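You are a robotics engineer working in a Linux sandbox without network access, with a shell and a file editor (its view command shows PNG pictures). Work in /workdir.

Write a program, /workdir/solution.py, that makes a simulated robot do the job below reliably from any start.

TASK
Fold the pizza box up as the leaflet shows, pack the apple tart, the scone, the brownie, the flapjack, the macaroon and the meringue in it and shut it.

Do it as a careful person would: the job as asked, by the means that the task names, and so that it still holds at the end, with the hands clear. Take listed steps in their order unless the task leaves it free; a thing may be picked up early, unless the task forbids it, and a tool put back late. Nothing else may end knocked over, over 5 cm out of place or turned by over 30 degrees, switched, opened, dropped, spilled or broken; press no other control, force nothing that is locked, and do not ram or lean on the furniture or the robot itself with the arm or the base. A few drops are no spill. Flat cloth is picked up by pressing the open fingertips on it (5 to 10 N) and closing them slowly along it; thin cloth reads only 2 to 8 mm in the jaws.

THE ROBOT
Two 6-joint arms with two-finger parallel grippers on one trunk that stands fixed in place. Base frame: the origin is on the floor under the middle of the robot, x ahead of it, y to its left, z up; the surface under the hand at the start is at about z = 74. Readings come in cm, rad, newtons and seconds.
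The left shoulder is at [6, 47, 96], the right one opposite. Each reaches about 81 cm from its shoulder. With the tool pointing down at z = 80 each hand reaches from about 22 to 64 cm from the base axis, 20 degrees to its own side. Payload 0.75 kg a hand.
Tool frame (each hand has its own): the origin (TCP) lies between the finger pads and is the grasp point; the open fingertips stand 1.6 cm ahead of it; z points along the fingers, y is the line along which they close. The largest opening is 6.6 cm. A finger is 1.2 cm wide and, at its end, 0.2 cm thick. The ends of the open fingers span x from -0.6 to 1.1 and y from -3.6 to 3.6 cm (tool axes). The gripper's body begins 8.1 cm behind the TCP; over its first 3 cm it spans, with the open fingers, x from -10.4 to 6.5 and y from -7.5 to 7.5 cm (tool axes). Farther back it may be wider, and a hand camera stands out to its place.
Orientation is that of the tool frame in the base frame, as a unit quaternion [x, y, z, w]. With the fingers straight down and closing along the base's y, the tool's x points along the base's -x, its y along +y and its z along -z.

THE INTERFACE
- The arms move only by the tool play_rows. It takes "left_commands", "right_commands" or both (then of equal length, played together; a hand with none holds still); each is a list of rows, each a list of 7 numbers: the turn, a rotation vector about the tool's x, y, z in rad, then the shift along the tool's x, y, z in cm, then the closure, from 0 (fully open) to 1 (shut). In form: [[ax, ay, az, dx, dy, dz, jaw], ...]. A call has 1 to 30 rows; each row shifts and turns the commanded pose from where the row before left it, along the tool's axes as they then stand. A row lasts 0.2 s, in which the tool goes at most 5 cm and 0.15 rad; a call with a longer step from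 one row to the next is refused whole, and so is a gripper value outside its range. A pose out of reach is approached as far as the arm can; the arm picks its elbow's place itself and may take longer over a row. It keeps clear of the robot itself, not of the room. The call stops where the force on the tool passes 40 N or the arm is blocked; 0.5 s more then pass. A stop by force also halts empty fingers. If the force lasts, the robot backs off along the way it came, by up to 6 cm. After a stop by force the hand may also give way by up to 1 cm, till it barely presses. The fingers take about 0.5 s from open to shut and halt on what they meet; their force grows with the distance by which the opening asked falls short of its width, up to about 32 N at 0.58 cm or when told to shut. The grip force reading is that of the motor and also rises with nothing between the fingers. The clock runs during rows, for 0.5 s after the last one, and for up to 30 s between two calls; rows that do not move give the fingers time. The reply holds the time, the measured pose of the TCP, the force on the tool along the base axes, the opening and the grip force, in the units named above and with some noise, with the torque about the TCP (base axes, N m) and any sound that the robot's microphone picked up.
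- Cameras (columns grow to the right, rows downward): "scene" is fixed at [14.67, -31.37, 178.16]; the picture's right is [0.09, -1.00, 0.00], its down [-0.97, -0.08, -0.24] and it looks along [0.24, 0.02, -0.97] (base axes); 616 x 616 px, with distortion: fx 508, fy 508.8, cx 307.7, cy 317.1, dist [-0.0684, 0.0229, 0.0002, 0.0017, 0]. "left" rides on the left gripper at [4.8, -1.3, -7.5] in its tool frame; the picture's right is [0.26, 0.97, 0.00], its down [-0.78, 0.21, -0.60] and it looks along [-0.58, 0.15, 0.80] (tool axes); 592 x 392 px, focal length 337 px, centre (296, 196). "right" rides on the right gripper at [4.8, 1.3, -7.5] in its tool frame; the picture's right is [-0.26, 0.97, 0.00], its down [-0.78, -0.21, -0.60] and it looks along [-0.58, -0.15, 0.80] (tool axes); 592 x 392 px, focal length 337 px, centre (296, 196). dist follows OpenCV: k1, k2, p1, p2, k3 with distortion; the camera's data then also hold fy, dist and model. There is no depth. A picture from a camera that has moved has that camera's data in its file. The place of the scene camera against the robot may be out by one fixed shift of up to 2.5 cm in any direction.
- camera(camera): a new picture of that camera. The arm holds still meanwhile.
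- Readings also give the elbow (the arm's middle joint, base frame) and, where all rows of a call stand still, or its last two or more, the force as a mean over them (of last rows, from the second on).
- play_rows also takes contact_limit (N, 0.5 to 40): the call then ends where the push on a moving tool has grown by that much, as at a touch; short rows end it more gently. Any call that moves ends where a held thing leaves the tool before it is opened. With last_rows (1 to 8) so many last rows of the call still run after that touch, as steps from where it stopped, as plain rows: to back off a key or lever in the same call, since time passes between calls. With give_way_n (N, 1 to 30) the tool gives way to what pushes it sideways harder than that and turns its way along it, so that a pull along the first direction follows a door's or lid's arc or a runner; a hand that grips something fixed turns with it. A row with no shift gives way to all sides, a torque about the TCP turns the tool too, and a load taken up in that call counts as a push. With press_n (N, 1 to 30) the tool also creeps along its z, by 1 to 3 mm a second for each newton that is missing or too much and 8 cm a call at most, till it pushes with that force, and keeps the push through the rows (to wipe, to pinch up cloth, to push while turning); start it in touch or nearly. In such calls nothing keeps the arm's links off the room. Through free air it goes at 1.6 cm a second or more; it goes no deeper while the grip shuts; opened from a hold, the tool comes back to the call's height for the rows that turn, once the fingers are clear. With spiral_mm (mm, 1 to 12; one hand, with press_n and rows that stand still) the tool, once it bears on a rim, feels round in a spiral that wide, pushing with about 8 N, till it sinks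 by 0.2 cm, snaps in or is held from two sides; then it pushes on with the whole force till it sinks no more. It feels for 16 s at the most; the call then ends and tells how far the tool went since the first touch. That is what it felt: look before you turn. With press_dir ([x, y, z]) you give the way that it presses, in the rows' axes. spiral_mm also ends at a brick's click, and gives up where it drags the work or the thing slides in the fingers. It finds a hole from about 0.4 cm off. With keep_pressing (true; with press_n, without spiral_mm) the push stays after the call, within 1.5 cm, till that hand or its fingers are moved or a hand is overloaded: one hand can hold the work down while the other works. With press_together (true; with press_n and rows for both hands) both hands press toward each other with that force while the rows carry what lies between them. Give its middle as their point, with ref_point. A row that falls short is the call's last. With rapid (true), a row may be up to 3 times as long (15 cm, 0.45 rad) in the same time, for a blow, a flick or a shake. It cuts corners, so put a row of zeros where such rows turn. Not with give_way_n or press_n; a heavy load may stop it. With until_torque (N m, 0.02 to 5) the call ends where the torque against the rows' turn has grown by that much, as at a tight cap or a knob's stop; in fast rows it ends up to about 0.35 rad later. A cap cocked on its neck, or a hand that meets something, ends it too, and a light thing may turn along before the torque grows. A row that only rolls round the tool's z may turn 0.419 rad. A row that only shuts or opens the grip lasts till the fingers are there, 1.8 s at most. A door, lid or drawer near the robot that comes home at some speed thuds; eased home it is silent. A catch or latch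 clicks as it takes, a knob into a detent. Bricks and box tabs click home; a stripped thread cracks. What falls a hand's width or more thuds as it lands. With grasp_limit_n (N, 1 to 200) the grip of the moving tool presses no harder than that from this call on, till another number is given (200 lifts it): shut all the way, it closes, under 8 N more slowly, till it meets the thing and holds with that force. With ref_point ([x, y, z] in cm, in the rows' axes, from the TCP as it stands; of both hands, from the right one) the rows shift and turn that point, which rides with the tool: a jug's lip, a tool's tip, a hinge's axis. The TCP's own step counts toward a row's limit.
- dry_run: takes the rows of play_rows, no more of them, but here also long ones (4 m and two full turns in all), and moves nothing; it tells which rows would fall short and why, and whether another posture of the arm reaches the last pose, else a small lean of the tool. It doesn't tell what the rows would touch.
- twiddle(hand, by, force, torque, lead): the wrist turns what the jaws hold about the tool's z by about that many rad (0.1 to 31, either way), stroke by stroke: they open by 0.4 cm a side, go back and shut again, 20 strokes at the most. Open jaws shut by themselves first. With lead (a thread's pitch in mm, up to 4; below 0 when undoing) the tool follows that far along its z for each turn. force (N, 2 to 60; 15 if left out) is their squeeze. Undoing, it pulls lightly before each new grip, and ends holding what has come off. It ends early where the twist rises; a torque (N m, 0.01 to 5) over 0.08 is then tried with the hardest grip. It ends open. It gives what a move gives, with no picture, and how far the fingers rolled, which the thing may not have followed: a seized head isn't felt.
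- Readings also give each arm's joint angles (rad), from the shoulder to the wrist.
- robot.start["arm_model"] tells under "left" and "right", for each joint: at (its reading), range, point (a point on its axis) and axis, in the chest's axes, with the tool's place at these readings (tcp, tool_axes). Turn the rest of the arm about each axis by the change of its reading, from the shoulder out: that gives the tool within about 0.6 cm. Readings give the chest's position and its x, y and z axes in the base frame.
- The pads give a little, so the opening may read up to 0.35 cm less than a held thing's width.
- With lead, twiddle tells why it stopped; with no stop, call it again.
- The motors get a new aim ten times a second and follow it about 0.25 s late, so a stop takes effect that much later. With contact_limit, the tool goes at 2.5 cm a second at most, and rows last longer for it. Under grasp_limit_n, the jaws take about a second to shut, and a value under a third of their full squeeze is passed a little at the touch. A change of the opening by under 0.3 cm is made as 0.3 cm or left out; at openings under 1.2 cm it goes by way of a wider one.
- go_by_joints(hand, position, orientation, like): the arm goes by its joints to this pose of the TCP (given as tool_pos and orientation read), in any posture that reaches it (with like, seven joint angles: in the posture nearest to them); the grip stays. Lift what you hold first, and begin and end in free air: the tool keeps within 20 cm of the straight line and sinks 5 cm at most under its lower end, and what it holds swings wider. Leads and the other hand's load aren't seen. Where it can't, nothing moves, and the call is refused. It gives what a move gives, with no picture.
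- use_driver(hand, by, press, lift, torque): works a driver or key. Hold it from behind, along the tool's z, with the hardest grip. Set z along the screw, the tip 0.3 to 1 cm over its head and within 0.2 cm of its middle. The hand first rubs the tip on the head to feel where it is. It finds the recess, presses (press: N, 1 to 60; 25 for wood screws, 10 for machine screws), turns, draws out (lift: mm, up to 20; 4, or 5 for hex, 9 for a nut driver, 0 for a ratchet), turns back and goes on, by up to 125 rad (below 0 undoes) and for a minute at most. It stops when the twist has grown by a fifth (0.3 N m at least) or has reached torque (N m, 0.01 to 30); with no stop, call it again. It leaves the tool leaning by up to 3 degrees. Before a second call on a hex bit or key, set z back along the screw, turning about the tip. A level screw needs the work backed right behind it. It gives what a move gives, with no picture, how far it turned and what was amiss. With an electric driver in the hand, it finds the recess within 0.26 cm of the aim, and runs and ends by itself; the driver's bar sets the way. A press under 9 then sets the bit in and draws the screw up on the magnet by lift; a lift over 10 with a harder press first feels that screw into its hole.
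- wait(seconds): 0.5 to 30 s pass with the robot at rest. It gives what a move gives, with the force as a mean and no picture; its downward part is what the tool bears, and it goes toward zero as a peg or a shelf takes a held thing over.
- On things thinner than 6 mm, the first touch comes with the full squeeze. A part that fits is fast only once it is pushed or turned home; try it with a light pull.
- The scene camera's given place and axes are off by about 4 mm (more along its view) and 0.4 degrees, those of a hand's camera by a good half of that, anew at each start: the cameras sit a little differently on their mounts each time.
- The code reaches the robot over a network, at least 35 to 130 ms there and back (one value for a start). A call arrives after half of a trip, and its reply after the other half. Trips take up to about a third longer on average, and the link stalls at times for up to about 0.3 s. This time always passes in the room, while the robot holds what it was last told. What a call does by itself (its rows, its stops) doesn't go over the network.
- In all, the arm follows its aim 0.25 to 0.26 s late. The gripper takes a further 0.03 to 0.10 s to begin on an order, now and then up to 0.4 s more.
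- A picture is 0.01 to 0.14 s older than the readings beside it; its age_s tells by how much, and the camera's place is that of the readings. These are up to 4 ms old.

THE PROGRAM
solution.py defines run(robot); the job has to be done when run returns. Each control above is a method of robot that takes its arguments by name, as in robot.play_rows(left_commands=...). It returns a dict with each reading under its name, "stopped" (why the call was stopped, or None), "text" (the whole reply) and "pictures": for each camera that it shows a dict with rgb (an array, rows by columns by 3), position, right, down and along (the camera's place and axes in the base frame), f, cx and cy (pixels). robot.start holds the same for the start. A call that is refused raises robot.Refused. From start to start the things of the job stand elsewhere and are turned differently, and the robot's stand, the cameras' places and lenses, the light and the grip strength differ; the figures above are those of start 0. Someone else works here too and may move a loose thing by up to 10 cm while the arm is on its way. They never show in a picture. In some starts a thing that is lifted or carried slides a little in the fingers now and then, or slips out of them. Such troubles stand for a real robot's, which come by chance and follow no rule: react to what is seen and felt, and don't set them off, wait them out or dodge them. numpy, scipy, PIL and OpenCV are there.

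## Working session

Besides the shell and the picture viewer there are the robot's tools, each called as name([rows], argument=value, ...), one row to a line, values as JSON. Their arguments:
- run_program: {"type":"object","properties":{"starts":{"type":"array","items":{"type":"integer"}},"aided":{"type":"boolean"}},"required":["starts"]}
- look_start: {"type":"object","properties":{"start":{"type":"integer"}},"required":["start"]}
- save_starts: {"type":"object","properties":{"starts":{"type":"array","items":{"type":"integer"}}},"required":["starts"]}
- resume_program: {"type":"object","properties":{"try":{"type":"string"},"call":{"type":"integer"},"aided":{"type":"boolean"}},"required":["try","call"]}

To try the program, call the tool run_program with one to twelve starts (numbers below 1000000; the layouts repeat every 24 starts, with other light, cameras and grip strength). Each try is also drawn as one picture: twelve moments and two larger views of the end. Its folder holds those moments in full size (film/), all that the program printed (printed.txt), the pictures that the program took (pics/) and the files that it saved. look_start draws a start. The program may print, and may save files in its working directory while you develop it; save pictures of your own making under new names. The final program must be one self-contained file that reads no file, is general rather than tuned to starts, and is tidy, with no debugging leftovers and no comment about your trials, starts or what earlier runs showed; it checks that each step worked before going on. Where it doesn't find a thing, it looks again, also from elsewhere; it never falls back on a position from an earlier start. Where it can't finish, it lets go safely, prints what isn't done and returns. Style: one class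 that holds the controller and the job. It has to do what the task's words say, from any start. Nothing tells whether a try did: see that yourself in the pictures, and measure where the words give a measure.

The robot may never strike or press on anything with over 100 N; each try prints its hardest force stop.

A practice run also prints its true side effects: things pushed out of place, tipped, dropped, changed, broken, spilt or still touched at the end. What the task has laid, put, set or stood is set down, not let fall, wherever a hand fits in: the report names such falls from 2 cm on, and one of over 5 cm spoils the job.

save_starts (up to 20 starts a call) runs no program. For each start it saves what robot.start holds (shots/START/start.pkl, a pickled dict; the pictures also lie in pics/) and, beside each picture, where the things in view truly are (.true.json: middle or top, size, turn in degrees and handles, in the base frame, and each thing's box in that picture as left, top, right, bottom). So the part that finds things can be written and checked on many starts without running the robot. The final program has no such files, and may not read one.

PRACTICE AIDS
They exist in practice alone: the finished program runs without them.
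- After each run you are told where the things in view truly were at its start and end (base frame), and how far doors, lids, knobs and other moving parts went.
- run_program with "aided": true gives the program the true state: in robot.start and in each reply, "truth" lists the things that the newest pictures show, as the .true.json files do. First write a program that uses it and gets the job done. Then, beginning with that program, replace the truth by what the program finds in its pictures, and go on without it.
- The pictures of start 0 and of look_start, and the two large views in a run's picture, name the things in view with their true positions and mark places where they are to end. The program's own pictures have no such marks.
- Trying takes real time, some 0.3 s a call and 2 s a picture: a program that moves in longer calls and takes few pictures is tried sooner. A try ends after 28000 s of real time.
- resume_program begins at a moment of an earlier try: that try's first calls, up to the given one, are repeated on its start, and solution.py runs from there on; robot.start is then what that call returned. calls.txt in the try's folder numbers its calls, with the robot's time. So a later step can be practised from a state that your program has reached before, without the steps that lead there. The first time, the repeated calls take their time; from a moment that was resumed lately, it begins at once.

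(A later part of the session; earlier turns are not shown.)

```bash
cd /workdir; cat src/d_fold.py
```

```text
    # ---------------------------------------------------------------- moves that fold card

    def crease(self, name):
        """A point of a panel's crease on the table, the way out along the flat panel, and the panel's width."""
        (x, y), out, width = PANELS[name].crease, PANELS[name].out, PANELS[name].width
        self.origin = vec(x, y, 0)
        return self.at(x, y), turn(UP, self.yaw + out) @ X, width

    def stance(self, hinge, out, least, most):
        """The hand's axes across a crease that keep the joints off their limits while it rolls from least to most.

        Also tells which finger is the outer one, how far the tip's corner hangs down and how far the roll can go."""
        axis, best = np.cross(out, UP), None
        for lean, outer in itertools.product((0, 8, -8, 16, -16, 24, -24), (1, -1)):
            axes = turn(out, lean) @ np.column_stack([np.cross(UP, outer * out), outer * out, -UP])
            q, worst, reached = None, 0.25, least
            for roll in np.linspace(least, most, 16):
                rolled = turn(axis, roll) @ axes
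                q = self.posture(hinge + 2 * rolled[:, 1] * outer - 0.5 * rolled[:, 2], rolled, near=q)
                if joint_margin(q) < 0.1:
                    break
                worst, reached = min(worst, joint_margin(q), abs(q[4]) - 0.08), roll
            score = reached / 50 + worst - abs(lean) * 1e-3
            if best is None or score > best[0]:
                best = score, axes, outer, max(0.6 * axes[2, 0], -1.1 * axes[2, 0]), reached
        return best[1:]

    def finger_aim(self, tip, axes, finger, opening, push=0.0, closing=None):
        """The waypoint that puts one fingertip (or with 0 their middle) at tip."""
        return aim(tip - axes @ vec(0, finger * opening / 2, TIP), axes, opening if closing is None else closing, push)

    def persist(self, *waypoints, hand="right", **options):
        """A loaded move that goes on where it is cut short only because the card has shifted in the jaws."""
        for _ in range(4):
            if self.move(*waypoints, hand=hand, loaded=True, **options):
                return True
            if "left the tool" not in (self.reading["stopped"] or ""):
                break
            place, axes = self.pose(hand)
            gaps = [np.linalg.norm(w[0] - place) + 5 * np.linalg.norm(rotvec(axes.T @ w[1])) for w in waypoints]
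            waypoints = waypoints[int(np.argmin(gaps)):]
        return False

    def pivot(self, out, finger, push, roll=0.0, opening=None, closing=None, slide=0.0, gain=0.7, rate=2.5, **options):
        """Rolls the hand and changes its opening about a fingertip that presses with the given push.

        With closing the jaws are told to close without the hand making up for it."""
        bias, now, tip = self.feel(), self.opening(), self.fingertip(finger)
        _, axes, felt = self.goal["right"]
        to = now if opening is None else opening
        count, way = math.ceil(max(abs(roll) / rate, abs(to - now) / 0.4, 1)), []
        for part in np.arange(1, count + 1) / count:
            goal = self.finger_aim(tip + out * slide * part, turn(np.cross(out, UP), roll * part) @ axes, finger,
                                   now + (to - now) * part, felt + (push - felt) * gain * min(1, 2 * part))
            way.append(aim(*goal[:2], closing if opening is None else goal[2], goal[3]))
        return self.move(*way, way[-1], way[-1], loaded=True, bias=bias, swing=8, **options)

    def overloaded(self):
        return "force" in (self.reading["stopped"] or "")

    def bearing(self, out):
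        """Where the table's push on the fingertips acts: from -0.5 at the inner tip to 0.5 at the outer one."""
        force, moment = self.force(), np.array(self.reading["right_moment"])
        return (100 * moment @ np.cross(out, UP) - TIP * force @ out) / max(force[2], 5.0) / self.opening()

    def held_angle(self, hinge, out, width, outer):
        """The angle at which the outer finger holds a panel: by its edge or, once it leans past the finger, by its face."""
        tip, across = self.fingertip(outer) - hinge - UP * CARD / 2, outer * self.pose()[1][:, 1]
        if tip @ across < 0:
            return math.degrees(math.atan2(tip[2], tip @ out)) - 1.5
        return math.degrees(math.atan2(across[2], across @ out) + math.acos(min((tip @ across + 0.33) / width, 1)))

    def prise(self, name, angle, to=100, width=None):
        """Raises a flat or low panel: one fingertip pins the card behind the crease, the other lifts the panel's edge."""
        hinge, out, own_width = self.crease(name)
        axes, outer, heel, most = self.stance(hinge, out, -8, 48)
        width = width or own_width
        reach = width * cosd(angle)
        wide, axes = min(OPEN, reach + 1.9), turn(np.cross(out, UP), -7) @ axes

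        def grasp(rolled):
            stage = 2 * angle + 1.25 * rolled
            return (-np.interp(stage, (16, 40, 70), (28, 21, 16)) * (UP + 0.42 * out),
                    float(np.interp(stage, (14, 24, 36, 56), (19, 15, 10, 6))))

        above = self.finger_aim(hinge + out * (reach + 0.7) + UP * (heel + 0.8), axes, outer, wide)
        self.travel(above[0] + UP * (1 + width * sind(angle)), axes, opening=wide, floor=self.headroom())
        self.settle(*above[:2])
        self.shift(-0.7 * UP, step=0.5)
        for _ in range(4):
            if self.force()[2] > 2.5:
                break
            self.pivot(out, outer, -5 * UP, gain=1)
        self.pivot(out, outer, -3 * UP - 2.5 * out, slide=-1.0, gain=1)
        self.tell('slid')
        (push, pinch), rolled = grasp(0), -2
        self.pivot(out, outer, 0.85 * push, gain=0.85, roll=1.5)
        for _ in range(14):
            self.tell(f'level {math.degrees(math.asin(outer*self.pose()[1][2,1])):.1f} b {self.bearing(out):.2f}')
            if self.bearing(out) < 0.25 or self.overloaded():
                break
            self.pivot(out, outer, 0.85 * push, roll=0.7 + angle / 50)
        for closing, limit in ((reach - 0.3, 7), (reach - 0.3, pinch)):
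            if not self.overloaded():
                self.pivot(out, -outer, push, closing=min(closing, self.opening() - 0.8), grasp_limit_n=limit)
        self.tell(f'pinch b {self.bearing(out):.2f}')
        while rolled < most - 1 and not self.overloaded() and (self.reading["right_gripper_force"] > 2.5 or angle > 15):
            missing = to - self.held_angle(hinge, out, width, outer)
            if missing < 2.5:
                break
            roll = min(np.interp(rolled + angle, (0, 8, 25), (1.5, 3, 6)), most - rolled, max(missing / 1.5, 2))
            rolled += roll
            push, pinch = grasp(rolled)
            self.pivot(out, -outer, push, roll=roll, closing=self.opening() - 0.8, grasp_limit_n=pinch)
            self.tell(f'rolled {rolled:.0f} held {self.held_angle(hinge, out, width, outer):.0f}')
        self.pivot(out, -outer, -8 * UP, closing=min(OPEN, self.opening() + 0.8))
        self.pivot(out, -outer, -8 * UP, roll=min(0, 6 - rolled), opening=OPEN, rate=7, grasp_limit_n=200)
        self.shift(0.4 * out + UP * (2.5 + width * sind(angle + 20)), step=1.5)
        self.tell('off')

    def pin(self, hinge, out, inset, stance, over):
        """Comes down astride a crease and presses the inner fingertip on the card that far behind it."""
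        axes, outer, heel, _ = stance
        tip = hinge - inset * out + UP * (CARD + heel)
        above = self.finger_aim(tip + UP * (over + 0.8), axes, -outer, OPEN)
        self.travel(above[0] + UP, axes, opening=OPEN, floor=self.headroom())
        self.settle(*above[:2])
        self.move(self.finger_aim(tip + 0.4 * UP, axes, -outer, OPEN), self.finger_aim(tip, axes, -outer, OPEN, 5), step=0.8)
        self.pivot(out, -outer, -18 * UP - 3 * out, gain=0.9)

    def fold_over(self, name, angle, to, lean):
        """Folds a half-raised panel by closing the jaws on it, with one fingertip pinning the card behind its crease."""
        hinge, out, width = self.crease(name)
        stance = _, outer, _, lean = self.stance(hinge, out, -3, lean)
        inset = min(OPEN - 0.6 - max(width * cosd(angle), 0) - CARD / 2, width + 0.3)

        def gap(fold, roll):
            if fold < 90 + roll:
                return width * cosd(fold - roll) + CARD / 2 * (sind(fold - roll) - sind(roll)) + inset * cosd(roll)
            return (inset * sind(fold) + CARD / 2 * (1 + cosd(fold))) / sind(fold - roll)

        def farthest(fold):
            return min(fold, lean + math.degrees(math.acos(max((0.3 - inset * cosd(lean)) / width, -1))))

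        to = farthest(to)
        self.pin(hinge, out, inset, stance, width * sind(angle))
        self.tell(f'down inset {inset:.1f} to {to:.0f} lean {lean:.0f}')
        push, upright = -18 * UP - 3 * out, min(to, 90 + lean)
        for third in (1, 2, 3):
            self.pivot(out, -outer, push, roll=lean / 3, rate=5, grasp_limit_n=20,
                       opening=min(OPEN, gap(angle + (upright - angle) * third / 3, lean * third / 3)))
        self.pivot(out, -outer, push, opening=gap(to, lean))
        for _ in range(2):
            inset, held = (hinge - self.fingertip(-outer)) @ out, self.held_angle(hinge, out, width, outer)
            self.tell(f'fold {to:.0f} held {held:.0f}')
            if gap(held, lean) - gap(farthest(to), lean) > 0.12 and not self.overloaded():
                self.pivot(out, -outer, push, opening=self.opening() + gap(farthest(to), lean) - gap(held, lean))
        self.pause(1.5)
        self.pivot(out, -outer, push / 2, roll=-lean / 2, opening=min(OPEN, inset + 2.2), rate=7, grasp_limit_n=200)
        self.pivot(out, -outer, push / 3, roll=-lean / 2, opening=OPEN, rate=7)
        self.shift(UP * (width + 1.5), step=1.5)
        self.tell('off')

    def take_side(self, name, along):
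        """Grips a standing side by its faces; returns the pose of the hand."""
        hinge, out, width = self.crease(name)
        hinge, angle = hinge + turn(UP, self.yaw) @ Y * along, self.angles[name]
        axes = self.stance(hinge, out, angle - 90, 0)[0]
        rolled = turn(np.cross(out, UP), angle - 90)
        above, astride = (self.finger_aim(hinge + rolled @ UP * radius, rolled @ axes, 0, 2.4) for radius in (width + 1, width - 2.1))
        self.travel(*above[:2], opening=2.4, floor=self.headroom())
        self.move(astride, step=1.5)
        self.tell('astride')
        self.grip(0, grasp_limit_n=200)
        self.tell('gripped')
        return astride[:2]

    def slide_box(self, name, x, y, yaw):
        """Slides the box to a place by one of its standing sides, turning it only once it is well on its way."""
        place, axes = self.take_side(name, along=4.0 if yaw == 180 else 0.5)
        change, goal, way = wrap(yaw - self.yaw), vec(x, y, TABLE), []
        for shifted, turned in ((0.3, 0), (0.6, 0.15), (0.85, 0.45), (1, 0.75), (1, 1)):
            spun = turn(UP, change * turned)
            way.append(aim(self.centre + (goal - self.centre) * shifted + spun @ (place - self.centre), spun @ axes, 0))
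        if self.opening() < 0.6:
            self.persist(*way, step=1.0, swing=2.5)
        self.tell('carried')
        now, now_axes = self.pose()
        spun = turn(UP, heading(now_axes[:, 1]) - heading(axes[:, 1]))
        self.centre = vec(*(now + spun @ (self.centre - place))[:2], TABLE)
        self.yaw += heading(spun[:, 0])
        self.move(*[aim(now, now_axes, 2.4)] * 2, aim(now + 5 * UP, now_axes), loaded=True, step=1.5)

    def swing_ear(self, name, to, push):
        """Takes an ear by its faces and swings it in about its upright crease, pressing the box down so that it stays."""
        side, end = (1 if "right" in name else -1), (1 if "back" in name else -1)
        self.origin = vec(9.65 * side, 9.82 * end, 0)
        box, lean, angle = turn(UP, self.yaw), self.angles[PANELS[name].parent], self.angles[name]
        up = box @ vec(side * cosd(lean), 0, sind(lean))
        hinge, along = self.at(*np.multiply(PANELS[name].crease, 1), CARD / 2), box @ Y * end

        def holding(fold, opening, finger, height=2.9, force=0.0):
            reach = turn(up, fold * side * end) @ along
            axes = np.column_stack([finger * reach, np.cross(-up, finger * reach), -up])
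            return self.finger_aim(hinge + reach * (4.2 - 0.25 * finger) + up * height, axes, 0, opening, force)

        def margin(finger):
            middle = self.posture(*holding((angle + to) / 2, 0, finger)[:2])
            return min(joint_margin(self.posture(*holding(fold, 0, finger)[:2], near=middle)) for fold in folds)

        folds, rest = np.linspace(angle, to, 24), 0.65 * (to - 14)
        finger = max((1, -1), key=margin)
        self.travel(*holding(angle, 3, finger, 6)[:2], opening=3, floor=self.headroom())
        self.move(holding(angle, 3, finger), step=1.5)
        self.tell('astride')
        self.grip(0, grasp_limit_n=200)
        self.tell('gripped')
        for chunk in np.array_split(folds[1:], 4):
            self.persist(*(holding(fold, 0, finger, force=np.interp(fold, (70, 120), (2, push))) for fold in chunk))
            self.tell(f'ear {chunk[-1]:.0f}')
        self.pause(2)
        self.persist(*(holding(fold, 0, finger) for fold in np.linspace(to, rest, 10)[1:]))
        self.move(*[holding(rest, 2.5, finger)] * 2, holding(rest, 2.5, finger, 6.5), loaded=True, step=1.5)
        self.tell('off')

    def crease_wall_top(self, pinch):
        """Creases the narrow wall top: with the front wall pinned, the outer fingertip drags the standing inner wall up.

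        Tells whether the crease gave way."""
        hinge, out, _ = self.crease("wall top")
        stance = _, outer, _, _ = self.stance(hinge, out, -8, 16)
        slope = self.angles["wall top"] + self.angles["inner wall"]
        inset = min(OPEN - 1.0 - PANELS["inner wall"].width * cosd(slope), 1.8)
        self.pin(hinge, out, inset, stance, 0.7 + PANELS["inner wall"].width * sind(slope))
        self.tell(f'down inset {inset:.1f}')
        self.pivot(out, -outer, -20 * UP - 4 * out, roll=-1, opening=inset + 2.4, grasp_limit_n=12)
        self.pivot(out, -outer, -20 * UP - 4 * out, roll=-3, opening=inset + 1.0)
        push, first, given = -29 * (UP + 0.27 * out), None, 0.0
        for attempt in range(3):
            self.pivot(out, -outer, push, gain=0.9)
            self.pivot(out, -outer, push, closing=self.opening() - 0.8, grasp_limit_n=15)
            first = first or (self.opening(), self.fingertip(outer) @ out)
            given, rolled = min(first[0] - self.opening(), first[1] - self.fingertip(outer) @ out), 0
            self.tell(f'pinched, given {given:.2f}')
            if given > 0.4 or attempt == 2 or self.overloaded():
                break
            while rolled < 13 and first[0] - self.opening() < 0.55 and not self.overloaded():
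                rolled += 2.2
                self.pivot(out, -outer, push, roll=2.2, closing=self.opening() - 0.8,
                           grasp_limit_n=pinch + 2 * attempt if first[0] - self.opening() < 0.2 else 14)
                self.tell(f'lift {rolled:.0f}')
            if self.overloaded() or (hinge - self.fingertip(-outer)) @ out < inset - 0.7:
                break
            self.pivot(out, -outer, -22 * UP - 2 * out, roll=-rolled / 2, opening=inset + 1.5, grasp_limit_n=20)
            self.pivot(out, -outer, -22 * UP - 2 * out, roll=-rolled / 2, opening=inset + 1.5)
            self.pivot(out, -outer, push, opening=inset + 1.0)
        self.pivot(out, -outer, -8 * UP, roll=4, opening=4.5, grasp_limit_n=200)
        self.shift(7 * UP, step=1.5)
        self.tell('off')
        return given > 0.22

    def roll_in(self):
        """Rolls the inner wall down over the ears with one fingertip, while the other finger comes to back the front wall."""
        hinge, out, _ = self.crease("front wall")
        axes, outer, heel, _ = self.stance(hinge, out, -3, 3)
        wall, top, slope = np.cumsum([self.angles[name] for name in FRONT])

        def way(angle):
            return out * cosd(angle) + UP * sind(angle)

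        def leading(inward, height, opening, push=0.0):
            return self.finger_aim(hinge - inward * out + UP * (height + heel), axes, -outer, opening, push)

        touch = UP * CARD / 2 + 5.0 * way(wall) + WALL_TOP * way(top) + 4.1 * way(slope) + CARD / 2 * way(slope - 90)
        inward, height = -touch @ out, touch[2]
        above = leading(inward - 0.3, height + 1.3, OPEN)
        self.travel(above[0] + UP, axes, opening=OPEN, floor=self.headroom())
        self.settle(*above[:2])
        self.move(leading(inward, height, OPEN), step=0.5, grasp_limit_n=10)
        self.tell('on')
        for point in ((-0.3, 6.8, OPEN, 0), (1.4, 6.3, 6.0, 1), (3.0, 5.6, 5.4, 2), (3.8, 4.9, 5.0, 3), (3.9, 4.0, 4.4, 5), (3.7, 3.3, 3.9, 6),
                      (2.9, 2.35, 3.0, 3), (1.8, 1.7, 1.9, 1), (0.8, 1.4, 0.9, 0)):
            if point[0] > inward + 0.5 or point[1] < 5:
                self.persist(leading(*point), step=0.4)
                self.tell(f'lever {point}')
                if self.overloaded() or self.force()[2] > 25:
                    break
        else:
            self.grip(0, grasp_limit_n=25)
            self.tell('pinch')
            self.pivot(out, 0, -14 * UP, closing=0, grasp_limit_n=4)
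            self.pivot(out, 0, -10 * UP, closing=0)
            self.tell('ease')
        self.grip(max(3.0, self.opening()), grasp_limit_n=200)
        self.shift(6 * UP)
        self.tell('off')

    def seat_front(self):
        """Presses on the wall top with both fingertips till the tabs are home in their slots."""
        hinge, out, _ = self.crease("front wall")
        axes, _, heel, _ = self.stance(hinge, np.cross(UP, out), -3, 3)
        top = hinge - 0.4 * out + UP * (5.5 + heel) - 0.25 * axes[:, 0]
        above = self.finger_aim(top + UP, axes, 0, OPEN)
        self.travel(*above[:2], opening=OPEN, floor=self.headroom())
        self.settle(*above[:2])
        self.move(self.finger_aim(top, axes, 0, OPEN, 4), step=0.4)
        for force in (10, 18, 26, 31, 31):
            if not self.overloaded():
                self.pivot(out, 0, -force * UP, gain=0.9)
                self.tell(f'press {force}')
        self.pivot(out, 0, -3 * UP, gain=1)
        self.shift(4 * UP)
        self.tell('off')

    # ---------------------------------------------------------------- the steps of the leaflet

    def look_along(self, name, free, guesses=({},)):
        """Looks along a crease, with the hand turned as it works there."""
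        hinge, out, _ = self.crease(name)
        facing = heading(-self.stance(hinge, out, -8, 48)[0][:, 0]) - self.yaw
        self.look(*(turn(UP, -self.yaw) @ (hinge + 3 * out - self.centre))[:2], facing, free, guesses)

    def stand_up(self, name, least, fold, lean=45):
        """Creases a panel so far that it stays at an angle of least or more by itself."""
        self.look_along(name, {})
        for _ in range(9):
            angle = self.angles[name]
            if angle >= least:
                return
            if angle < 33:
                self.prise(name, max(angle, 0), to=min(fold, 105))
            else:
                self.fold_over(name, angle, fold, lean)
                fold += 4
            self.look_along(name, {name: (0, 120)})
        raise Unfinished(f"the {name} does not stay up")

    def move_box(self, side, x, y, yaw, within=2.0):
        for _ in range(4):
            if np.linalg.norm(self.centre[:2] - (x, y)) < within and abs(wrap(self.yaw - yaw)) < 2 + within:
                return
            self.slide_box(side, x, y, yaw)
            self.look_along(side, {side: (60, 105)})
        raise Unfinished("the box could not be slid into reach")

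    def fold_sides(self):
        first, second = SIDES if self.centre[0] > 43 else SIDES[::-1]
        self.stand_up(first, 75, 148)
        self.move_box(first, *WORK_PLACE)
        self.stand_up(second, 75, 148)

    def fold_ears(self, end, least, fold):
        for side in ("right", "left"):
            name = f"{side} {end} ear"
            x, y = PANELS[name].crease
            for attempt in range(5):
                self.look(x, y, 180, {name: (0, 120), f"{side} side": (66, 100)})
                if self.angles[name] > least - 3 * attempt:
                    break
                self.swing_ear(name, fold + 3 * attempt, 8 + 3 * attempt)
            else:
                raise Unfinished(f"the {name} does not stay folded")

    def crease_front(self):
        """Creases the inner wall, the wall top and the front wall in turn."""
        self.look_along("front wall", {})
        for attempt in range(7):
            if self.angles["inner wall"] > 31:
                break
            self.prise("inner wall", max(self.angles["inner wall"], 0), to=72 + attempt)
            self.look_along("front wall", {"inner wall": (0, 114)})
        else:
            raise Unfinished("the inner wall could not be raised")
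        for pinch in (18, 20, 22):
            creased = self.crease_wall_top(pinch)
            self.angles["wall top"] = 45.0 if creased else 15.0
            self.look_along("front wall", {"inner wall": (0, 114)})
            if creased:
                break
        for _ in range(6):
            if self.angles["front wall"] > 36:
                return
            self.prise("front wall", max(self.angles["front wall"], 0), to=95, width=5.5)
            self.look_along("front wall", {"front wall": (0, 78), "inner wall": (12, 90)})
        raise Unfinished("the front wall could not be raised")

    def lock_front(self):
        """Rolls the front wall and the inner wall over the ears and seats the tabs."""
        clicks, rolled = self.clicks, dict.fromkeys(FRONT, 90.0)
        for _ in range(5):
            if self.angles["front wall"] < 80:
                self.move_box("right side", *WORK_PLACE, within=10)
                self.roll_in()
            else:
                self.seat_front()
            self.look_along("front wall", {"front wall": (21, 96), "inner wall": (12, 120)}, (rolled, {"wall top": 50.0}))
            if self.angles["front wall"] > 80 and self.clicks > clicks + 1:
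                self.angles.update(rolled, **{name: 90.0 for name in (*SIDES, "right front ear", "left front ear")})
                return
        raise Unfinished("the front wall is not locked")
```

```bash
cd /workdir; cat src/dev.py; cat tmp/e.py; cat build.py; cat dev/V.py; cat dev/lg.sh; ls dev tmp runs | head -150
```

```text
# ======================================================= development harness
import pickle, base64, time, re
np.set_printoptions(precision=2, suppress=True, linewidth=220)
LOG=open('log.txt','w')
def log(*a):
    print(*a,file=LOG); LOG.flush()
class Spy:
    def __init__(s, robot, n):
        s.r=robot; s.start=robot.start; s.Refused=robot.Refused; s.n=n; s.truth={}; s.fresh=[]; s.note(robot.start)
    def note(s, r):
        if r.get('truth'):
            s.fresh=[t['name'] for t in r['truth']]
            for t in r['truth']: s.truth[t['name']]=t
        return r
    def __getattr__(s, k):
        def f(**kw):
            r=getattr(s.r,k)(**kw); s.n+=1
            if r.get('stopped'): log(f'  [{s.n}] STOP', r['stopped'].replace('stopped in ','').replace(' (right hand)','')[:70])
            for l in r['text'].split('\n'):
                if 'out of reach' in l or 'sound' in l or 'hear' in l or 'click' in l or 'thud' in l: log(f'  [{s.n}] !!', l[:200])
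            return s.note(r)
        return f
SHORT={'right side':'Rs','left side':'Ls','front wall':'Fw','wall top':'Wt','inner wall':'Iw','right front ear':'Rfe','left front ear':'Lfe','right back ear':'Rbe','left back ear':'Lbe','back wall':'Bw','lid':'Lid','right wing':'Rw','left wing':'Lw','flap':'Fl'}
def own(k): return k[10:].replace('lid ','')
class Dev(PizzaBoxJob):
    gauge=None; cheat=True; nlook=0; origin=np.zeros(3)
    def raw_box(s):
        T=s.robot.truth; b=T['pizza box']; c=vec(*b['centre'][:2],TABLE); yaw=b['yaw']
        P={'right side':(9.65,0),'left side':(-9.65,0),'front wall':(0,-10.17),'back wall':(0,10.16)}
        pr=[(vec(*P[k],0),vec(*T['pizza box '+k]['pivot'][:2],TABLE)) for k in P if 'pizza box '+k in s.robot.fresh]+[(vec(0,0,0),c)]
        if len(pr)>2:
            a=np.array([p[0] for p in pr]); w=np.array([p[1] for p in pr]); a0,w0=a.mean(0),w.mean(0); a=a-a0; w=w-w0
            yaw=math.degrees(math.atan2((a[:,0]*w[:,1]-a[:,1]*w[:,0]).sum(),(a[:,:2]*w[:,:2]).sum())); c=w0-turn(UP,yaw)@a0
        return c,yaw
    def to_mine(s,p):
        if s.gauge is None: return p
        return s.gauge[0]+turn(UP,s.gauge[2])@(p-s.gauge[1])
    def true_box(s):
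        c,yaw=s.raw_box(); return s.to_mine(c),yaw+(s.gauge[2] if s.gauge else 0)
    def set_gauge(s):
        if s.robot.truth:
            c,yaw=s.raw_box(); s.gauge=(s.centre.copy(),c,wrap(s.yaw-yaw)); log('gauge',s.centre-c,round(s.gauge[2],2))
    def true_angles(s):
        T=s.robot.truth; a={own(k):t['now'] for k,t in T.items() if 'now' in t and own(k) in SHORT}
        if 'pizza box lid' in s.robot.fresh and 'pizza box back wall' not in s.robot.fresh:
            c,yaw=s.raw_box(); p=turn(UP,-yaw)@(vec(*T['pizza box lid']['pivot'])-c); a['back wall']=math.degrees(math.atan2(p[2]-0.15,p[1]-10.16))
        return a
    def fresh(s): return {own(k) for k in s.robot.fresh}|({'back wall'} if 'pizza box lid' in s.robot.fresh else set())
    def keep(s,view,**kw):
        s.nlook+=1
        img=cv2.imencode('.jpg',np.clip(np.exp(view.colours)-6+.5,0,255).astype(np.uint8),[cv2.IMWRITE_JPEG_QUALITY,97,cv2.IMWRITE_JPEG_SAMPLING_FACTOR,cv2.IMWRITE_JPEG_SAMPLING_FACTOR_444])[1]
        rec=dict(img=img,cam=tuple(view[1:]),before=(s.centre.copy(),s.yaw,dict(s.angles)),n=s.robot.n,**kw)
        if s.robot.truth: rec.update(box=s.true_box(),angles=s.true_angles(),fresh=s.fresh(),things={k:{**t,'centre':s.to_mine(vec(*t['centre']))} for k,t in s.robot.truth.items() if not k.startswith('pizza') and 'centre' in t})
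        with open('looks.pkl','ab') as f: pickle.dump(rec,f)
    def accept(s,view,fit,focus,free):
        s.keep(view,focus=focus,free=dict(free),fit=(fit.pose,fit.angles,fit.quality))
        ok=super().accept(view,fit,focus,free); txt=''
        if s.robot.truth:
            c,yaw=s.true_box(); A=s.true_angles(); loc=turn(UP,-s.yaw)@(focus-s.centre); err=(fit.pose[1]+fit.pose[0]@loc-c-turn(UP,yaw)@loc)[:2]; dy=wrap(heading(fit.pose[0][:,0])-yaw)
            txt=f"err {err} {dy:.1f} "+' '.join(f"{SHORT[k]}={fit.angles[k]:.0f}/{A.get(k,0):.0f}{'' if k in s.fresh() else '?'}" for k in free)
            s._bad=np.linalg.norm(err)>0.5 or abs(dy)>1.5 or not ok
        else: txt=f"box {fit.pose[1][0]:.1f},{fit.pose[1][1]:.1f},{heading(fit.pose[0][:,0])%360:.1f} "+' '.join(f"{SHORT[k]}={fit.angles[k]:.0f}" for k in free)
        log(f"{s.robot.n} LOOK{s.nlook} q {fit.quality:.2f} {txt}")
        s._looked=True; s._free=list(free)
        return ok or (s.cheat and bool(s.robot.truth))
    def adopt(s,fit):
        super().adopt(fit)
        if s.cheat and s.robot.truth and getattr(s,'_looked',False):
            A=s.true_angles()
            for k in s._free:
                if k not in s.fresh(): continue
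                v=A[k]+(A['wall top']-s.angles['wall top'] if k=='inner wall' else 0)
                if abs(s.angles[k]-v)>7: log('   CHEAT',k,round(s.angles[k]),'->',round(v)); s.angles[k]=v
            if s._bad: log('   CHEAT pose'); s.centre,s.yaw=s.true_box()
        s._looked=False
    def tell(s,tag='',hand='right'):
        p,R=s.pose(hand); o=s.opening(hand); txt=''
        c,yaw=s.true_box() if s.robot.truth else (s.centre,s.yaw); B=turn(UP,yaw)
        tips=[B.T@(p+R@vec(0,k*o/2,TIP)-c)-s.origin for k in (-1,1)]
        txt=f"{np.round(tips[0],1)}{np.round(tips[1],1)}"
        if s.robot.truth:
            b=s.robot.truth['pizza box']
            txt+=f" box {c[0]:.1f},{c[1]:.1f},{yaw%360:.1f}"+(f" z{b['centre'][2]} t{b['tilt']}" if b['tilt'] or b['centre'][2]>74.2 else '')+' '+' '.join(f"{SHORT[k]}={v:.0f}" for k,v in s.true_angles().items() if abs(v)>1.5 and k in s.fresh())
        r=s.reading
        log(re.sub(' +',' ',f"{s.robot.n} {tag}: op {o:.2f}/{r[hand+'_gripper_force']:.0f} F{np.round(s.force(hand)).astype(int)} M{np.round(r[hand+'_moment'],1)} {txt}").replace('[ ','['))
    def mark(s,name):
        s.pause(0.5)
        st={k:v for k,v in s.__dict__.items() if k not in ('robot','reading') and not k.startswith('_')}
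        st['mount']={h:tuple(m[1:]) for h,m in s.mount.items()}
        pickle.dump((s.robot.n,st,s.robot.truth),open(f'mark_{name}.pkl','wb')); log(f'== mark {name} at call {s.robot.n}, t={s.reading["time"]}')
def traced(name):
    f=getattr(PizzaBoxJob,name)
    def g(s,*a,**k):
        log('--',name,*[round(x,1) if isinstance(x,float) else x for x in a if not isinstance(x,np.ndarray)],f"t={s.reading['time']:.0f}"); return f(s,*a,**k)
    setattr(Dev,name,g)
for _n in ('prise','fold_over','slide_box','swing_ear','crease_wall_top','roll_in','seat_front','find_box'): traced(_n)
def make(robot):
    if not STATE: return Dev(Spy(robot,0))
    n,st,truth=pickle.loads(base64.b64decode(STATE)); spy=Spy(robot,n); spy.truth={**truth,**spy.truth}
    d=Dev.__new__(Dev); d.robot=spy; d.reading=robot.start; d.__dict__.update(st); d.mount={h:View(None,*m) for h,m in st['mount'].items()}; return d
def begin(d):
    d.find_box(np.arange(0,360,3)); d.calibrate('right',8); d.set_gauge(); log('errors',np.round(d.errors['right']/ARM_DOUBT,1))
NAMES=('apple tart','scone','brownie','flapjack','macaroon','meringue')
def collect(d):
    d.park('right'); d.keep(d.view('scene'),kind='scene')
    P=[d.to_mine(vec(*d.robot.truth[n]['centre'][:2],TABLE)) for n in NAMES]; got=0; hand='left'
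    for number in range(400):
        focus=np.mean(P,0)*0.5+0.5*P[number%6]
        roll = heading(focus - shoulder(hand)) + wrap(137.5 * number, 250)
        lean = turn(turn(UP, 97 * number) @ X, (0, 25, 12)[number % 3])
        v=d.view_of(focus, lean @ turn(UP, roll) @ DOWN, hand, (24, 15, 20, 13)[number % 4])
        if v is None: continue
        d.keep(v,kind='cal',hand=hand,q=d.joints(hand),mount=tuple(d.mount[hand][1:])); got+=1
        if got==7: break
    d.park('left'); hand='right'
    for p in sorted(P,key=lambda p:p[0]):
        for tilt in range(0,46,3):
            axes=turn(UP,heading(p-shoulder(hand)))@turn(Y,-tilt)@DOWN; place=p+2*UP
            q=d.posture(place,axes,hand)
            if joint_margin(q)>0.1 and q[2]>0.42:
                d.travel(place-8*axes[:,2],axes,hand,opening=OPEN,floor=8); d.pause(0.5); d.keep(d.view(hand),kind='pre',hand=hand,focus=p); break
    d.travel(vec(36,-30,100),DOWN)
def run(robot):
    d=make(robot)
    try:
        begin(d); collect(d); d.mark('cal')
        d.fold_sides(); d.mark('sides')
        d.fold_ears('front',62,131); d.mark('ears')
        d.crease_front(); d.mark('creased')
        d.lock_front(); d.mark('front')
        d.move_box('right side',42,-42,180)
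        d.fold_ears('back',85,156); d.mark('backears')
        for n in ('right wing','left wing'): d.stand_up(n,90,160)
        d.stand_up('flap',62,124,35); d.mark('flap')
    except Unfinished as e: log('UNFINISHED',e); print(e)
    d.park('right'); d.keep(d.view('scene'),kind='scene'); log('time',d.reading['time'])
"""build.py experiment.py [run_dir mark]"""
import sys,glob,base64,pickle
src=''.join(open(f).read() for f in sorted(glob.glob('/workdir/src/[a-z]_*.py')))
if sys.argv[1]=='final':
    src+=open('/workdir/src/run.py').read()
else:
    st=None
    if len(sys.argv)>2:
        raw=open(glob.glob(f'/workdir/runs/{sys.argv[2]}*/mark_{sys.argv[3]}.pkl')[0],'rb').read(); st=base64.b64encode(raw).decode()
        print('resume call',pickle.loads(raw)[0])
    src+=open('/workdir/src/dev.py').read()+f'STATE={st!r}\n'+open(sys.argv[1]).read()
open('/workdir/solution.py','w').write(src); compile(src,'solution.py','exec')
import sys,glob,json; sys.path.insert(0,'/workdir/dev')
exec(''.join(open(f).read() for f in sorted(glob.glob('/workdir/src/[a-z]_*.py'))))
from vis0 import load
from PIL import Image
np.set_printoptions(precision=2,suppress=True,linewidth=200)
J=PizzaBoxJob.__new__(PizzaBoxJob)
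FLAT=dict.fromkeys(PANELS,0.0)
def box_truth(things):
    T={t['name']:t for t in things}; b=T['pizza box']; c=vec(*b['centre'][:2],TABLE); yaw=b['yaw']
    P={'right side':(9.65,0),'left side':(-9.65,0),'front wall':(0,-10.17),'back wall':(0,10.16)}
    if all(abs(t.get('now',0))<1 for t in things): P.update({'wall top':(0,-15.17),'inner wall':(0,-15.84),'right back ear':(12.22,9.82),'right front ear':(12.22,-9.82),'left back ear':(-12.22,9.82),'left front ear':(-12.22,-9.82)})
    pr=[(vec(*P[k],0),vec(*T['pizza box '+k]['pivot'][:2],TABLE)) for k in P if 'pizza box '+k in T]+[(vec(0,0,0),c)]
    if len(pr)>2:
        a=np.array([p[0] for p in pr]); w=np.array([p[1] for p in pr]); a0,w0=a.mean(0),w.mean(0); a=a-a0; w=w-w0
        yaw=math.degrees(math.atan2((a[:,0]*w[:,1]-a[:,1]*w[:,0]).sum(),(a[:,:2]*w[:,:2]).sum())); c=w0-turn(UP,yaw)@a0
    return c,yaw
def tips_of(view,hand):
    m=mirror(hand); C=np.column_stack([unit(vec(-0.26*m,0.97,0)),unit(vec(-0.78,-0.21*m,-0.6)),unit(vec(-0.58,-0.15*m,0.8))])
    R=view.axes@np.linalg.inv(C); return view.place+R@(vec(0,0,TIP)-vec(4.8,1.3*m,-7.5))
def overlay(view,text='',s=1):
    im=np.clip(np.exp(view.colours)-6,0,255).astype(np.uint8); im=cv2.resize(im,None,fx=s,fy=s,interpolation=cv2.INTER_CUBIC)
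    for p,n,t,c,m in zip(*J._debug[:5]):
        cv2.circle(im,tuple(np.round((p+.5)*s*16-8).astype(int).tolist()),20,(90,90,255) if not c else ((0,220,0) if t else (0,255,255)) if m else (255,0,0),-1,cv2.LINE_AA,4)
    for k,l in enumerate(text.split('\n')): cv2.putText(im,l,(4,im.shape[0]-6-14*k),0,0.42,(255,255,0),1)
    return im
def sheet(ims,cols,out='/workdir/tmp/m.png',s=1):
    h=max(i.shape[0] for i in ims); w=max(i.shape[1] for i in ims); M=np.zeros((h*-(-len(ims)//cols),w*cols,3),np.uint8)
    for k,i in enumerate(ims): M[k//cols*h:k//cols*h+i.shape[0],k%cols*w:k%cols*w+i.shape[1]]=i
    Image.fromarray(cv2.resize(M,None,fx=s,fy=s,interpolation=cv2.INTER_AREA)).save(out)
import pickle,time
def looks(run):
    out=[]
    for f in sorted(glob.glob(f'/workdir/runs/{run}*/looks.pkl')):
        with open(f,'rb') as h:
            k=0
            while True:
                try: r=pickle.load(h)
                except EOFError: break
                k+=1; r['id']=f.split('/')[-2]+f'#{k}'; out.append(r)
    return out
def view_in(r): return View(np.log(cv2.imdecode(r['img'],1).astype(np.float32)+6),*r['cam'])
#!/bin/bash
# lg.sh run [exclude-regex] [drop-fields-regex]
f=$(ls -d /workdir/runs/$1*/log.txt|head -1)
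grep -v -E "${2:-zzzz}" $f | sed -E "s/ (${3:-zzz})=-?[0-9]+//g; s/ M\[[^]]*\]/${M:+&}/"
dev:
V.py
kin.py
lg.sh
lib0.py
lib1.py
mont.py
vis0.py

runs:
003_start4
004_start5
005_start9
006_start9
007_start9
008_start9
009_start9
010_start9
011_start9
012_start9
013_start9
014_start9
015_start16
015_start4
015_start9
016_start0
017_start0
018_start4
019_start9
020_start9
021_start9
022_start9
023_start16
023_start4
023_start9
024_start16
025_start16
026_start16
027_start16
028_start16
029_start16
030_start9
031_start9
032_start9
033_start9
034_start9
035_start9
036_start9
037_start9
038_start9
039_start9
040_start9
041_start9
042_start9
043_start9
044_start9
045_start9
046_start9
047_start9
048_start9
049_start9
050_start9
051_start9
052_start9
053_start9
054_start9
055_start9
056_start9
057_start9
058_start9
059_start9
060_start9
061_start9
062_start9
063_start9
064_start9
065_start9
066_start9
067_start9
068_start9
069_start9
070_start9
071_start9
072_start9
073_start9
074_start9
075_start9
076_start9
077_start9
078_start14
078_start21
078_start5
079_start12
079_start14
079_start21
079_start5
080_start16
080_start2
080_start5

tmp:
H.py
L.py
a.png
bun.pkl
bun.py
bun2.py
c_job_old2.py
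c_job_old3.py
cal.pkl
cal1.py
cal2.py
cal3.py
collect.py
e.py
fr.py
id.py
lc.py
leaf.png
lid.py
m.png
m0.png
m1.png
m14.png
m2.png
m21.png
m3.png
m5.png
mos.npy
mos.py
mos2.py
old_c_job.py
old_d_pack.py
one.py
pack.py
pv.py
ref.npy
src_old1
src_old2
src_old3
t.py
tuck.py
v.png
```

```bash
cd /workdir; cat tmp/old_d_pack.py; echo ------; cat tmp/pack.py; echo -----; cat tmp/lid.py; echo -----; cat tmp/tuck.py; echo ----; cat tmp/collect.py
```

```text
    # ---------------------------------------------------------------- packing

    def grasp_axes(self, jaw, tilt):
        """The hand's axes with the jaws closing along the heading jaw and the fingers tilted about that line."""
        return turn(UP, jaw - 90) @ turn(Y, -tilt) @ DOWN

    def grasp_place(self, spot, axes, floor=0.0):
        """The TCP's place for a pastry at spot, with the fingertips' lowest corner just over the floor."""
        corner = max(0.6 * axes[2, 0], -1.1 * axes[2, 0]) - TIP * axes[2, 2]
        height = corner + 0.45
        ahead = (height - 1.2) / -axes[2, 2]
        return vec(*(spot - ahead * axes[:, 2] - 0.25 * axes[:, 0])[:2], TABLE + floor + height)

    def reachable(self, place, axes, hand):
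        """Whether the arm gets there, and 7 cm higher, without being stretched out or near a joint's stop."""
        postures = [inverse_kinematics(place + UP * up, axes, hand) for up in (0, 7)]
        return all(joint_margin(q) > 0.1 and q[2] > 0.42 and q[4] > 0.15 for q in postures)

    def best_grasp(self, pastry, others, hand, steepest):
        """The cheapest (cost, jaw heading, tilt, width) with room for the fingers, or None."""
        if pastry.round:
            ways = [(jaw, pastry.width) for jaw in range(-180, 180, 15)]
        else:
            ways = [(pastry.yaw + quarter, pastry.width if quarter % 180 else pastry.length) for quarter in (0, 90, 180, 270)]
        radial, found = heading(pastry.spot - shoulder(hand)), []
        for jaw, width in ways:
            fingers = [pastry.spot + side * turn(UP, jaw) @ X * min(OPEN, width + 2) / 2 for side in (-1, 1)]
            room = min([other.distance(finger) for other in others for finger in fingers] + [2.0])
            for tilt in range(0, steepest + 1, 3):
                axes = self.grasp_axes(jaw, tilt)
                if self.reachable(self.grasp_place(pastry.spot, axes), axes, hand):
                    cost = tilt + 20 * (2 - room) ** 2 + abs(wrap(jaw - 90 - radial)) / 15 + 12 * (width > 5)
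                    found.append((cost, jaw, tilt, width))
                    break
        return min(found, default=None)

    def pick(self, pastry, hand, grasp):
        _, jaw, tilt, width = grasp
        axes, wide = self.grasp_axes(jaw, tilt), min(OPEN, width + 2)
        place = self.grasp_place(pastry.spot, axes)
        self.travel(place + 6 * UP, axes, hand, opening=wide, floor=9)
        self.settle(place + 3 * UP, axes, hand)
        self.move(aim(place, axes), hand=hand, step=1.0)
        self.tell('astride', hand)
        self.grip(0, hand, grasp_limit_n=3)
        self.tell('gripped', hand)
        return self.pose(hand)[0] - place

    def set_down(self, spot, axes, hand, floor, clear, offset):
        place = self.grasp_place(spot, axes, floor) + UP * offset[2]
        self.travel(place + UP * clear, axes, hand, floor=place[2] + clear - TABLE)
        self.tell('over', hand)
        self.move(aim(place + UP, axes), hand=hand, step=1.5)
        self.move(aim(place, axes), hand=hand, step=0.4)
        self.tell('down', hand)
        self.grip(min(OPEN, self.opening(hand) + 1.1), hand)
        self.shift(UP * max(clear, 5), hand, step=1.5)
        self.tell('up', hand)
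------
NAMES=('apple tart','scone','brownie','flapjack','macaroon','meringue')
def true_pastries(d):
    T=d.robot.truth
    return {n:Pastry(vec(*T[n]['centre'][:2],TABLE),n not in('brownie','flapjack'),T[n]['size'][0],T[n]['size'][1],T[n]['yaw']) for n in NAMES}
def pack(d):
    left=list(NAMES); cells=[(x,y) for y in (4.4,-3.4) for x in (5.5,0,-5.5)]
    while left:
        d.observe(); P=true_pastries(d)
        n=min(left,key=lambda n:np.linalg.norm(P[n].spot-shoulder('right'))); others=[P[m] for m in left if m!=n]
        g=d.best_grasp(P[n],others,'right',15); log('--',n,P[n].spot,g)
        if g is not None:
            off=d.pick(P[n],'right',g); x,y=cells.pop(0)
            d.set_down(d.at(x,y),d.grasp_axes(d.yaw-90,g[2]),'right',CARD,6.2,off); left.remove(n)
            log('   lies',turn(UP,-d.yaw)@(vec(*d.robot.truth[n]['centre'])-d.centre),d.robot.truth[n]['tilt'],(x,y))
        else:
            g,hand=min(((d.best_grasp(P[n],others,h,42),h) for h in('left','right')),key=lambda o:o[0][0] if o[0] else 1e9); log('   relay',hand,g)
            if hand=='left': d.travel(vec(36,-30,100),DOWN)
            off=d.pick(P[n],hand,g); spot=vec(38,-2,TABLE)
            d.set_down(spot,d.grasp_axes(heading(spot-shoulder(hand))+90,g[2]),hand,0,1.2,off)
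            log('   lies',d.robot.truth[n]['centre'],d.robot.truth[n]['tilt'])
            if hand=='left': d.travel(vec(32,35,100),DOWN,'left')
-----
def say(d,t,hand='right'):
    d.tell(t,hand); T=d.robot.truth
    if 'pizza box lid' in d.robot.fresh:
        c,yaw=d.true_box(); p=turn(UP,-yaw)@(vec(*T['pizza box lid']['pivot'])-c); log(f"        Bw~{math.degrees(math.atan2(p[2]-0.15,p[1]-10.16)):.0f}")
def hold(d):
    d.observe(); d.origin=vec(9.65,0,0)
    axes=d.grasp_axes(d.yaw+180,45); tip=d.at(9.65,-4.3,3.1)
    a=d.finger_aim(tip,axes,0,2.6)
    d.travel(a[0]+4*UP,axes,'left',opening=2.6,floor=11); d.settle(a[0]+3*UP,axes,'left'); d.tell('above','left')
    d.move(aim(*a[:2]),hand='left',step=1.0); d.tell('astride','left'); d.grip(0,'left',grasp_limit_n=200); d.tell('held','left')
    d.move(aim(*d.goal['left'][:2],0,5),hand='left',loaded=True); d.tell('pressed','left')
def let_go(d,far=True):
    d.move(aim(*d.goal['left'][:2],0,0),hand='left',loaded=True)
    d.grip(2.2,'left'); ax=d.pose('left')[1]; d.shift(-9*ax[:,2]+UP,'left',step=1.5)
    if far: d.travel(vec(32,35,100),DOWN,'left')
def lift(d):
    d.observe()
    hinge,out,width=d.crease('lid flap')
    axis=np.cross(out,UP); back=d.at(-2,10.16,0.15); d.origin=vec(0,10.16,0)
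    ang=d.angles['lid flap']; outer=-1
    def holding(bw,lid,opening,radius=1.8,pull=0,lag=0):
        R=turn(axis,bw+lid); rolled=R@turn(axis,ang-90-lag)
        axes=np.column_stack([np.cross(UP,outer*out),outer*out,-UP])
        return d.finger_aim(back+turn(axis,bw)@out*5.07+R@(out*19.37)+rolled@UP*radius,rolled@axes,0,opening,R@out*pull)
    d.travel(*holding(0,0,4,5)[:2],opening=4); d.move(holding(0,0,4),step=1.5); d.tell('astride')
    d.grip(0,grasp_limit_n=200); d.tell('gripped')
    def at(t,pull=1.5): return holding(t*0.9,t*0.1,0,pull=np.interp(t,(10,30),(0,pull)),lag=np.interp(t,(0,20,70,100),(0,8,12,24)))
    for a in range(0,100,20):
        d.persist(*(at(l) for l in np.linspace(a,a+20,7)[1:])); say(d,f'lift {a+20}')
        if d.robot.truth['pizza box']['tilt']>10: return
    d.pause(2); say(d,'paused')
    d.persist(*(holding(t*0.9,t*0.1,0,lag=np.interp(t,(45,55,96),(0,-15,20))) for t in range(96,44,-3))); say(d,'back')
    d.move(holding(40,5,3),holding(40,5,3),holding(40,5,3,7),loaded=True,step=1.5); say(d,'off')
def pushing(d,theta,r=16.5,clear=0.0,push=0.0,back=0.0):
    out=turn(UP,d.yaw)@Y; axis=np.cross(out,UP)
    tip=d.at(0,10.16,0.15)+turn(axis,min(theta,88))@out*5.07+turn(axis,theta)@(out*r-UP*(0.35+clear))+out*back
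    axes=turn(axis,-np.interp(theta,(30,60,110,165),(50,42,30,0)))@np.column_stack([np.cross(UP,-out),-out,-UP])
    return d.finger_aim(tip,axes,0,0,push)
def behind(d,bw,theta,r=16.5,clear=0.0):
    out=turn(UP,d.yaw)@Y; axis=np.cross(out,UP)
    tip=d.at(0,10.16,0.15)+turn(axis,bw)@out*5.07+turn(axis,theta)@(out*r-UP*(0.35+clear))
    axes=turn(axis,-np.interp(theta,(30,60,110,165),(50,42,30,0)))@np.column_stack([np.cross(UP,-out),-out,-UP])
    return d.finger_aim(tip,axes,0,0)
def lid_state(d):
    T=d.robot.truth; c,yaw=d.true_box(); p=turn(UP,-yaw)@(vec(*T['pizza box lid']['pivot'])-c)
    bw=math.degrees(math.atan2(p[2]-0.15,p[1]-10.16)); return bw,bw+T['pizza box lid']['now']
def shut(d,r=16.5):
    d.observe(); bw,th=lid_state(d); log('lid',bw,th)
    w=behind(d,bw,th,r=24,clear=2.5); d.move(aim(d.pose()[0]+5*UP,d.pose()[1],0)); d.travel(w[0]+UP*10,w[1],opening=0,floor=28)
    d.move(w,behind(d,bw,th,r=r,clear=2.5),step=1.5); say(d,'behind')
    for t0,t1 in zip(*(lambda a:(a[:-1],a[1:]))(np.linspace(th,112,4))):
        d.move(*(behind(d,np.interp(t,(th,110),(bw,90)),t,r) for t in np.linspace(t0,t1,8)[1:]),loaded=True); say(d,f'push {t1:.0f}')
    let_go(d); d.mark('ajar'); say(d,'ajar')
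    for t in range(112,180,10):
        d.move(behind(d,90,t+5,r),behind(d,90,min(180,t+10),r),loaded=True,step=0.8); say(d,f'push {t+10}')
        if d.force()[2]>12: break
    d.robot.camera(camera='scene'); d.mark('down')
    out=turn(UP,d.yaw)@Y
    for k in range(3): d.pivot(out,0,-12*UP-3*out,closing=0); say(d,'press')
    d.mark('pressed')
    d.pivot(out,0,-2*UP,closing=0)
    d.shift(10*UP,step=0.7); d.pause(2); say(d,'off')
-----
def unbend(d,to=25):
    d.observe(); bw,th=lid_state(d); lid=th-bw
    hinge,out,width=d.crease('lid flap')
    axis=np.cross(out,UP); back=d.at(-2,10.16,0.15); d.origin=vec(0,10.16,0)
    ang=d.angles['lid flap']; outer=-1
    def holding(fl,opening,radius=1.8):
        R=turn(axis,bw+lid); rolled=R@turn(axis,fl-90)
        axes=np.column_stack([np.cross(UP,outer*out),outer*out,-UP])
        return d.finger_aim(back+turn(axis,bw)@out*5.07+R@(out*19.37)+rolled@UP*radius,rolled@axes,0,opening)
    d.move(holding(ang,4,6),holding(ang,4),step=1.5); say(d,'astride'); d.grip(0,grasp_limit_n=200)
    for part in np.array_split(np.linspace(ang,to,15),3):
        d.persist(*(holding(f,0) for f in part)); say(d,'unbend')
    d.pause(2)
    d.persist(*(holding(f,0) for f in np.linspace(to,70,8))); say(d,'back')
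    d.move(holding(70,4),holding(70,4),holding(70,4,7),loaded=True,step=1.5); say(d,'off')
def lower(d,r=16.5):
    d.observe(); bw,th=lid_state(d); log('lid',bw,th)
    w=behind(d,bw,th,r=24,clear=2.5); d.move(aim(d.pose()[0]+5*UP,d.pose()[1],0)); d.travel(w[0]+UP*10,w[1],opening=0,floor=28)
    d.move(w,behind(d,bw,th,r=r,clear=2.5),step=1.5); say(d,'behind')
    d.move(*(behind(d,np.interp(t,(th,110),(bw,90)),t,r) for t in np.linspace(th,112,22)[1:]),loaded=True); say(d,f'push')
    let_go(d); say(d,'ajar')
    d.move(*(behind(d,90,t,r) for t in np.linspace(112,152,9)[1:]),loaded=True,step=1.0); say(d,f'push')
def tuck(d,flap=120,a=4.2,b=2.3):
    d.observe(); out=turn(UP,d.yaw)@Y; H=d.at(0,10.16,5.22); axis=np.cross(out,UP)
    tilted=lambda t:turn(axis,-t)@np.column_stack([np.cross(UP,-out),-out,-UP])
    frame=lambda alpha:(-out*cosd(alpha)+UP*sind(alpha),out*sind(alpha)+UP*cosd(alpha))
    u,n=frame(27)
    d.move(d.finger_aim(H+u*10+0.3*n,tilted(35),0,0),loaded=True,step=1.0); say(d,'slid')
    def block(alpha,fore,clear=0.0):
        u,n=frame(alpha)
        C=H+19.37*u
        upper,low=C-a*u+0.15*n,C-b*n+(0.15-b*math.tan(math.radians(flap-90)))*u
        y=unit(low-upper); z=-(n*(y@u)-u*(y@n))
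        axes=np.column_stack([np.cross(y*sign,z),y*sign,z])
        return d.finger_aim((upper+low)/2-z*clear+u*fore,axes,0,np.linalg.norm(low-upper))
    best=None
    for sign in (1,-1):
        m=min(joint_margin(inverse_kinematics(*block(al,2.3)[:2],'left')) for al in (28,20,8)); log('sign',sign,m)
        if best is None or m>best[0]: best=m,sign
    sign=best[1]
    w=block(28,2.6,2); w=aim(w[0]-2*out,*w[1:3]); d.travel(w[0],w[1],'left',opening=w[2],floor=14); d.move(block(28,2.6,1),block(22,2.4),hand='left',step=1.0); say(d,'block','left')
    d.move(d.finger_aim(H+3*out+3*UP,tilted(35),0,0),d.finger_aim(H+1.5*out-1.2*UP,tilted(35),0,0),step=2); d.settle(*d.finger_aim(H+0.3*out-1.2*UP,tilted(35),0,0)[:2]); say(d,'backstop')
    for al_,fl in ((22,1.2),(21,0.5),(20,0),(16,0),(13,0),(10,0),(7.5,0)):
        d.move(block(al_,fl),hand='left',loaded=True,step=0.6); say(d,f'tuck {al_} {fl}','left')
    place,axes=d.pose('left'); upper=place+axes@vec(0,-sign*d.opening('left')/2,TIP)
    tilt=math.degrees(math.acos(-axes[2,2])); log('tilt',tilt)
    for t,o in ((24,4.4),(18,5.0),(18,5.8)):
        d.move(d.finger_aim(upper,turn(axis,t-tilt)@axes,-sign,o),hand='left',loaded=True,step=0.6); say(d,f'roll {t}','left')
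    d.shift(-3*d.pose('left')[1][:,2]-out,'left',step=0.6); say(d,'withdrawn','left')
    d.pause(3); say(d,'wait','left')
    d.travel(vec(32,35,100),DOWN,'left',floor=14)
    d.shift(2*out+7*UP); axes=tilted(0)
    d.move(d.finger_aim(d.at(0,-7,11),axes,0,0)); say(d,'over')
    for z in (7.5,6.5,5.8,5.3):
        d.move(d.finger_aim(d.at(0,-7,z),axes,0,0),loaded=True,step=0.5); say(d,f'press {z}')
    d.move(d.finger_aim(d.at(0,-7,5.0),axes,0,0,6),loaded=True,step=0.5); say(d,f'press')
    d.move(d.finger_aim(d.at(0,-7,12),axes,0,0),loaded=True,step=1); say(d,f'off')
    d.pause(20); say(d,'end')
def run(robot):
    d=make(robot); d.observe(); let_go(d,False); hold(d); unbend(d); d.mark('unbent'); lower(d)
    tuck(d)
    survey(d); say(d,'final')
----
NAMES=('apple tart','scone','brownie','flapjack','macaroon','meringue')
def collect(d):
    d.park('right'); d.keep(d.view('scene'),kind='scene')
    P=[d.to_mine(vec(*d.robot.truth[n]['centre'][:2],TABLE)) for n in NAMES]; got=0; hand='left'
    for number in range(400):
        focus=np.mean(P,0)*0.5+0.5*P[number%6]
        roll = heading(focus - shoulder(hand)) + wrap(137.5 * number, 250)
        lean = turn(turn(UP, 97 * number) @ X, (0, 25, 12)[number % 3])
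        v=d.view_of(focus, lean @ turn(UP, roll) @ DOWN, hand, (24, 15, 20, 13)[number % 4])
        if v is None: continue
        d.keep(v,kind='cal',hand=hand,q=d.joints(hand),mount=tuple(d.mount[hand][1:])); got+=1
        if got==7: break
    d.park('left'); hand='right'
    for p in sorted(P,key=lambda p:p[0]):
        for tilt in range(0,46,3):
            axes=turn(UP,heading(p-shoulder(hand)))@turn(Y,-tilt)@DOWN; place=p+2*UP
            q=d.posture(place,axes,hand)
            if joint_margin(q)>0.1 and q[2]>0.42:
                d.travel(place-8*axes[:,2],axes,hand,opening=OPEN,floor=8); d.pause(0.5); d.keep(d.view(hand),kind='pre',hand=hand,focus=p); break
    d.travel(vec(36,-30,100),DOWN)
```

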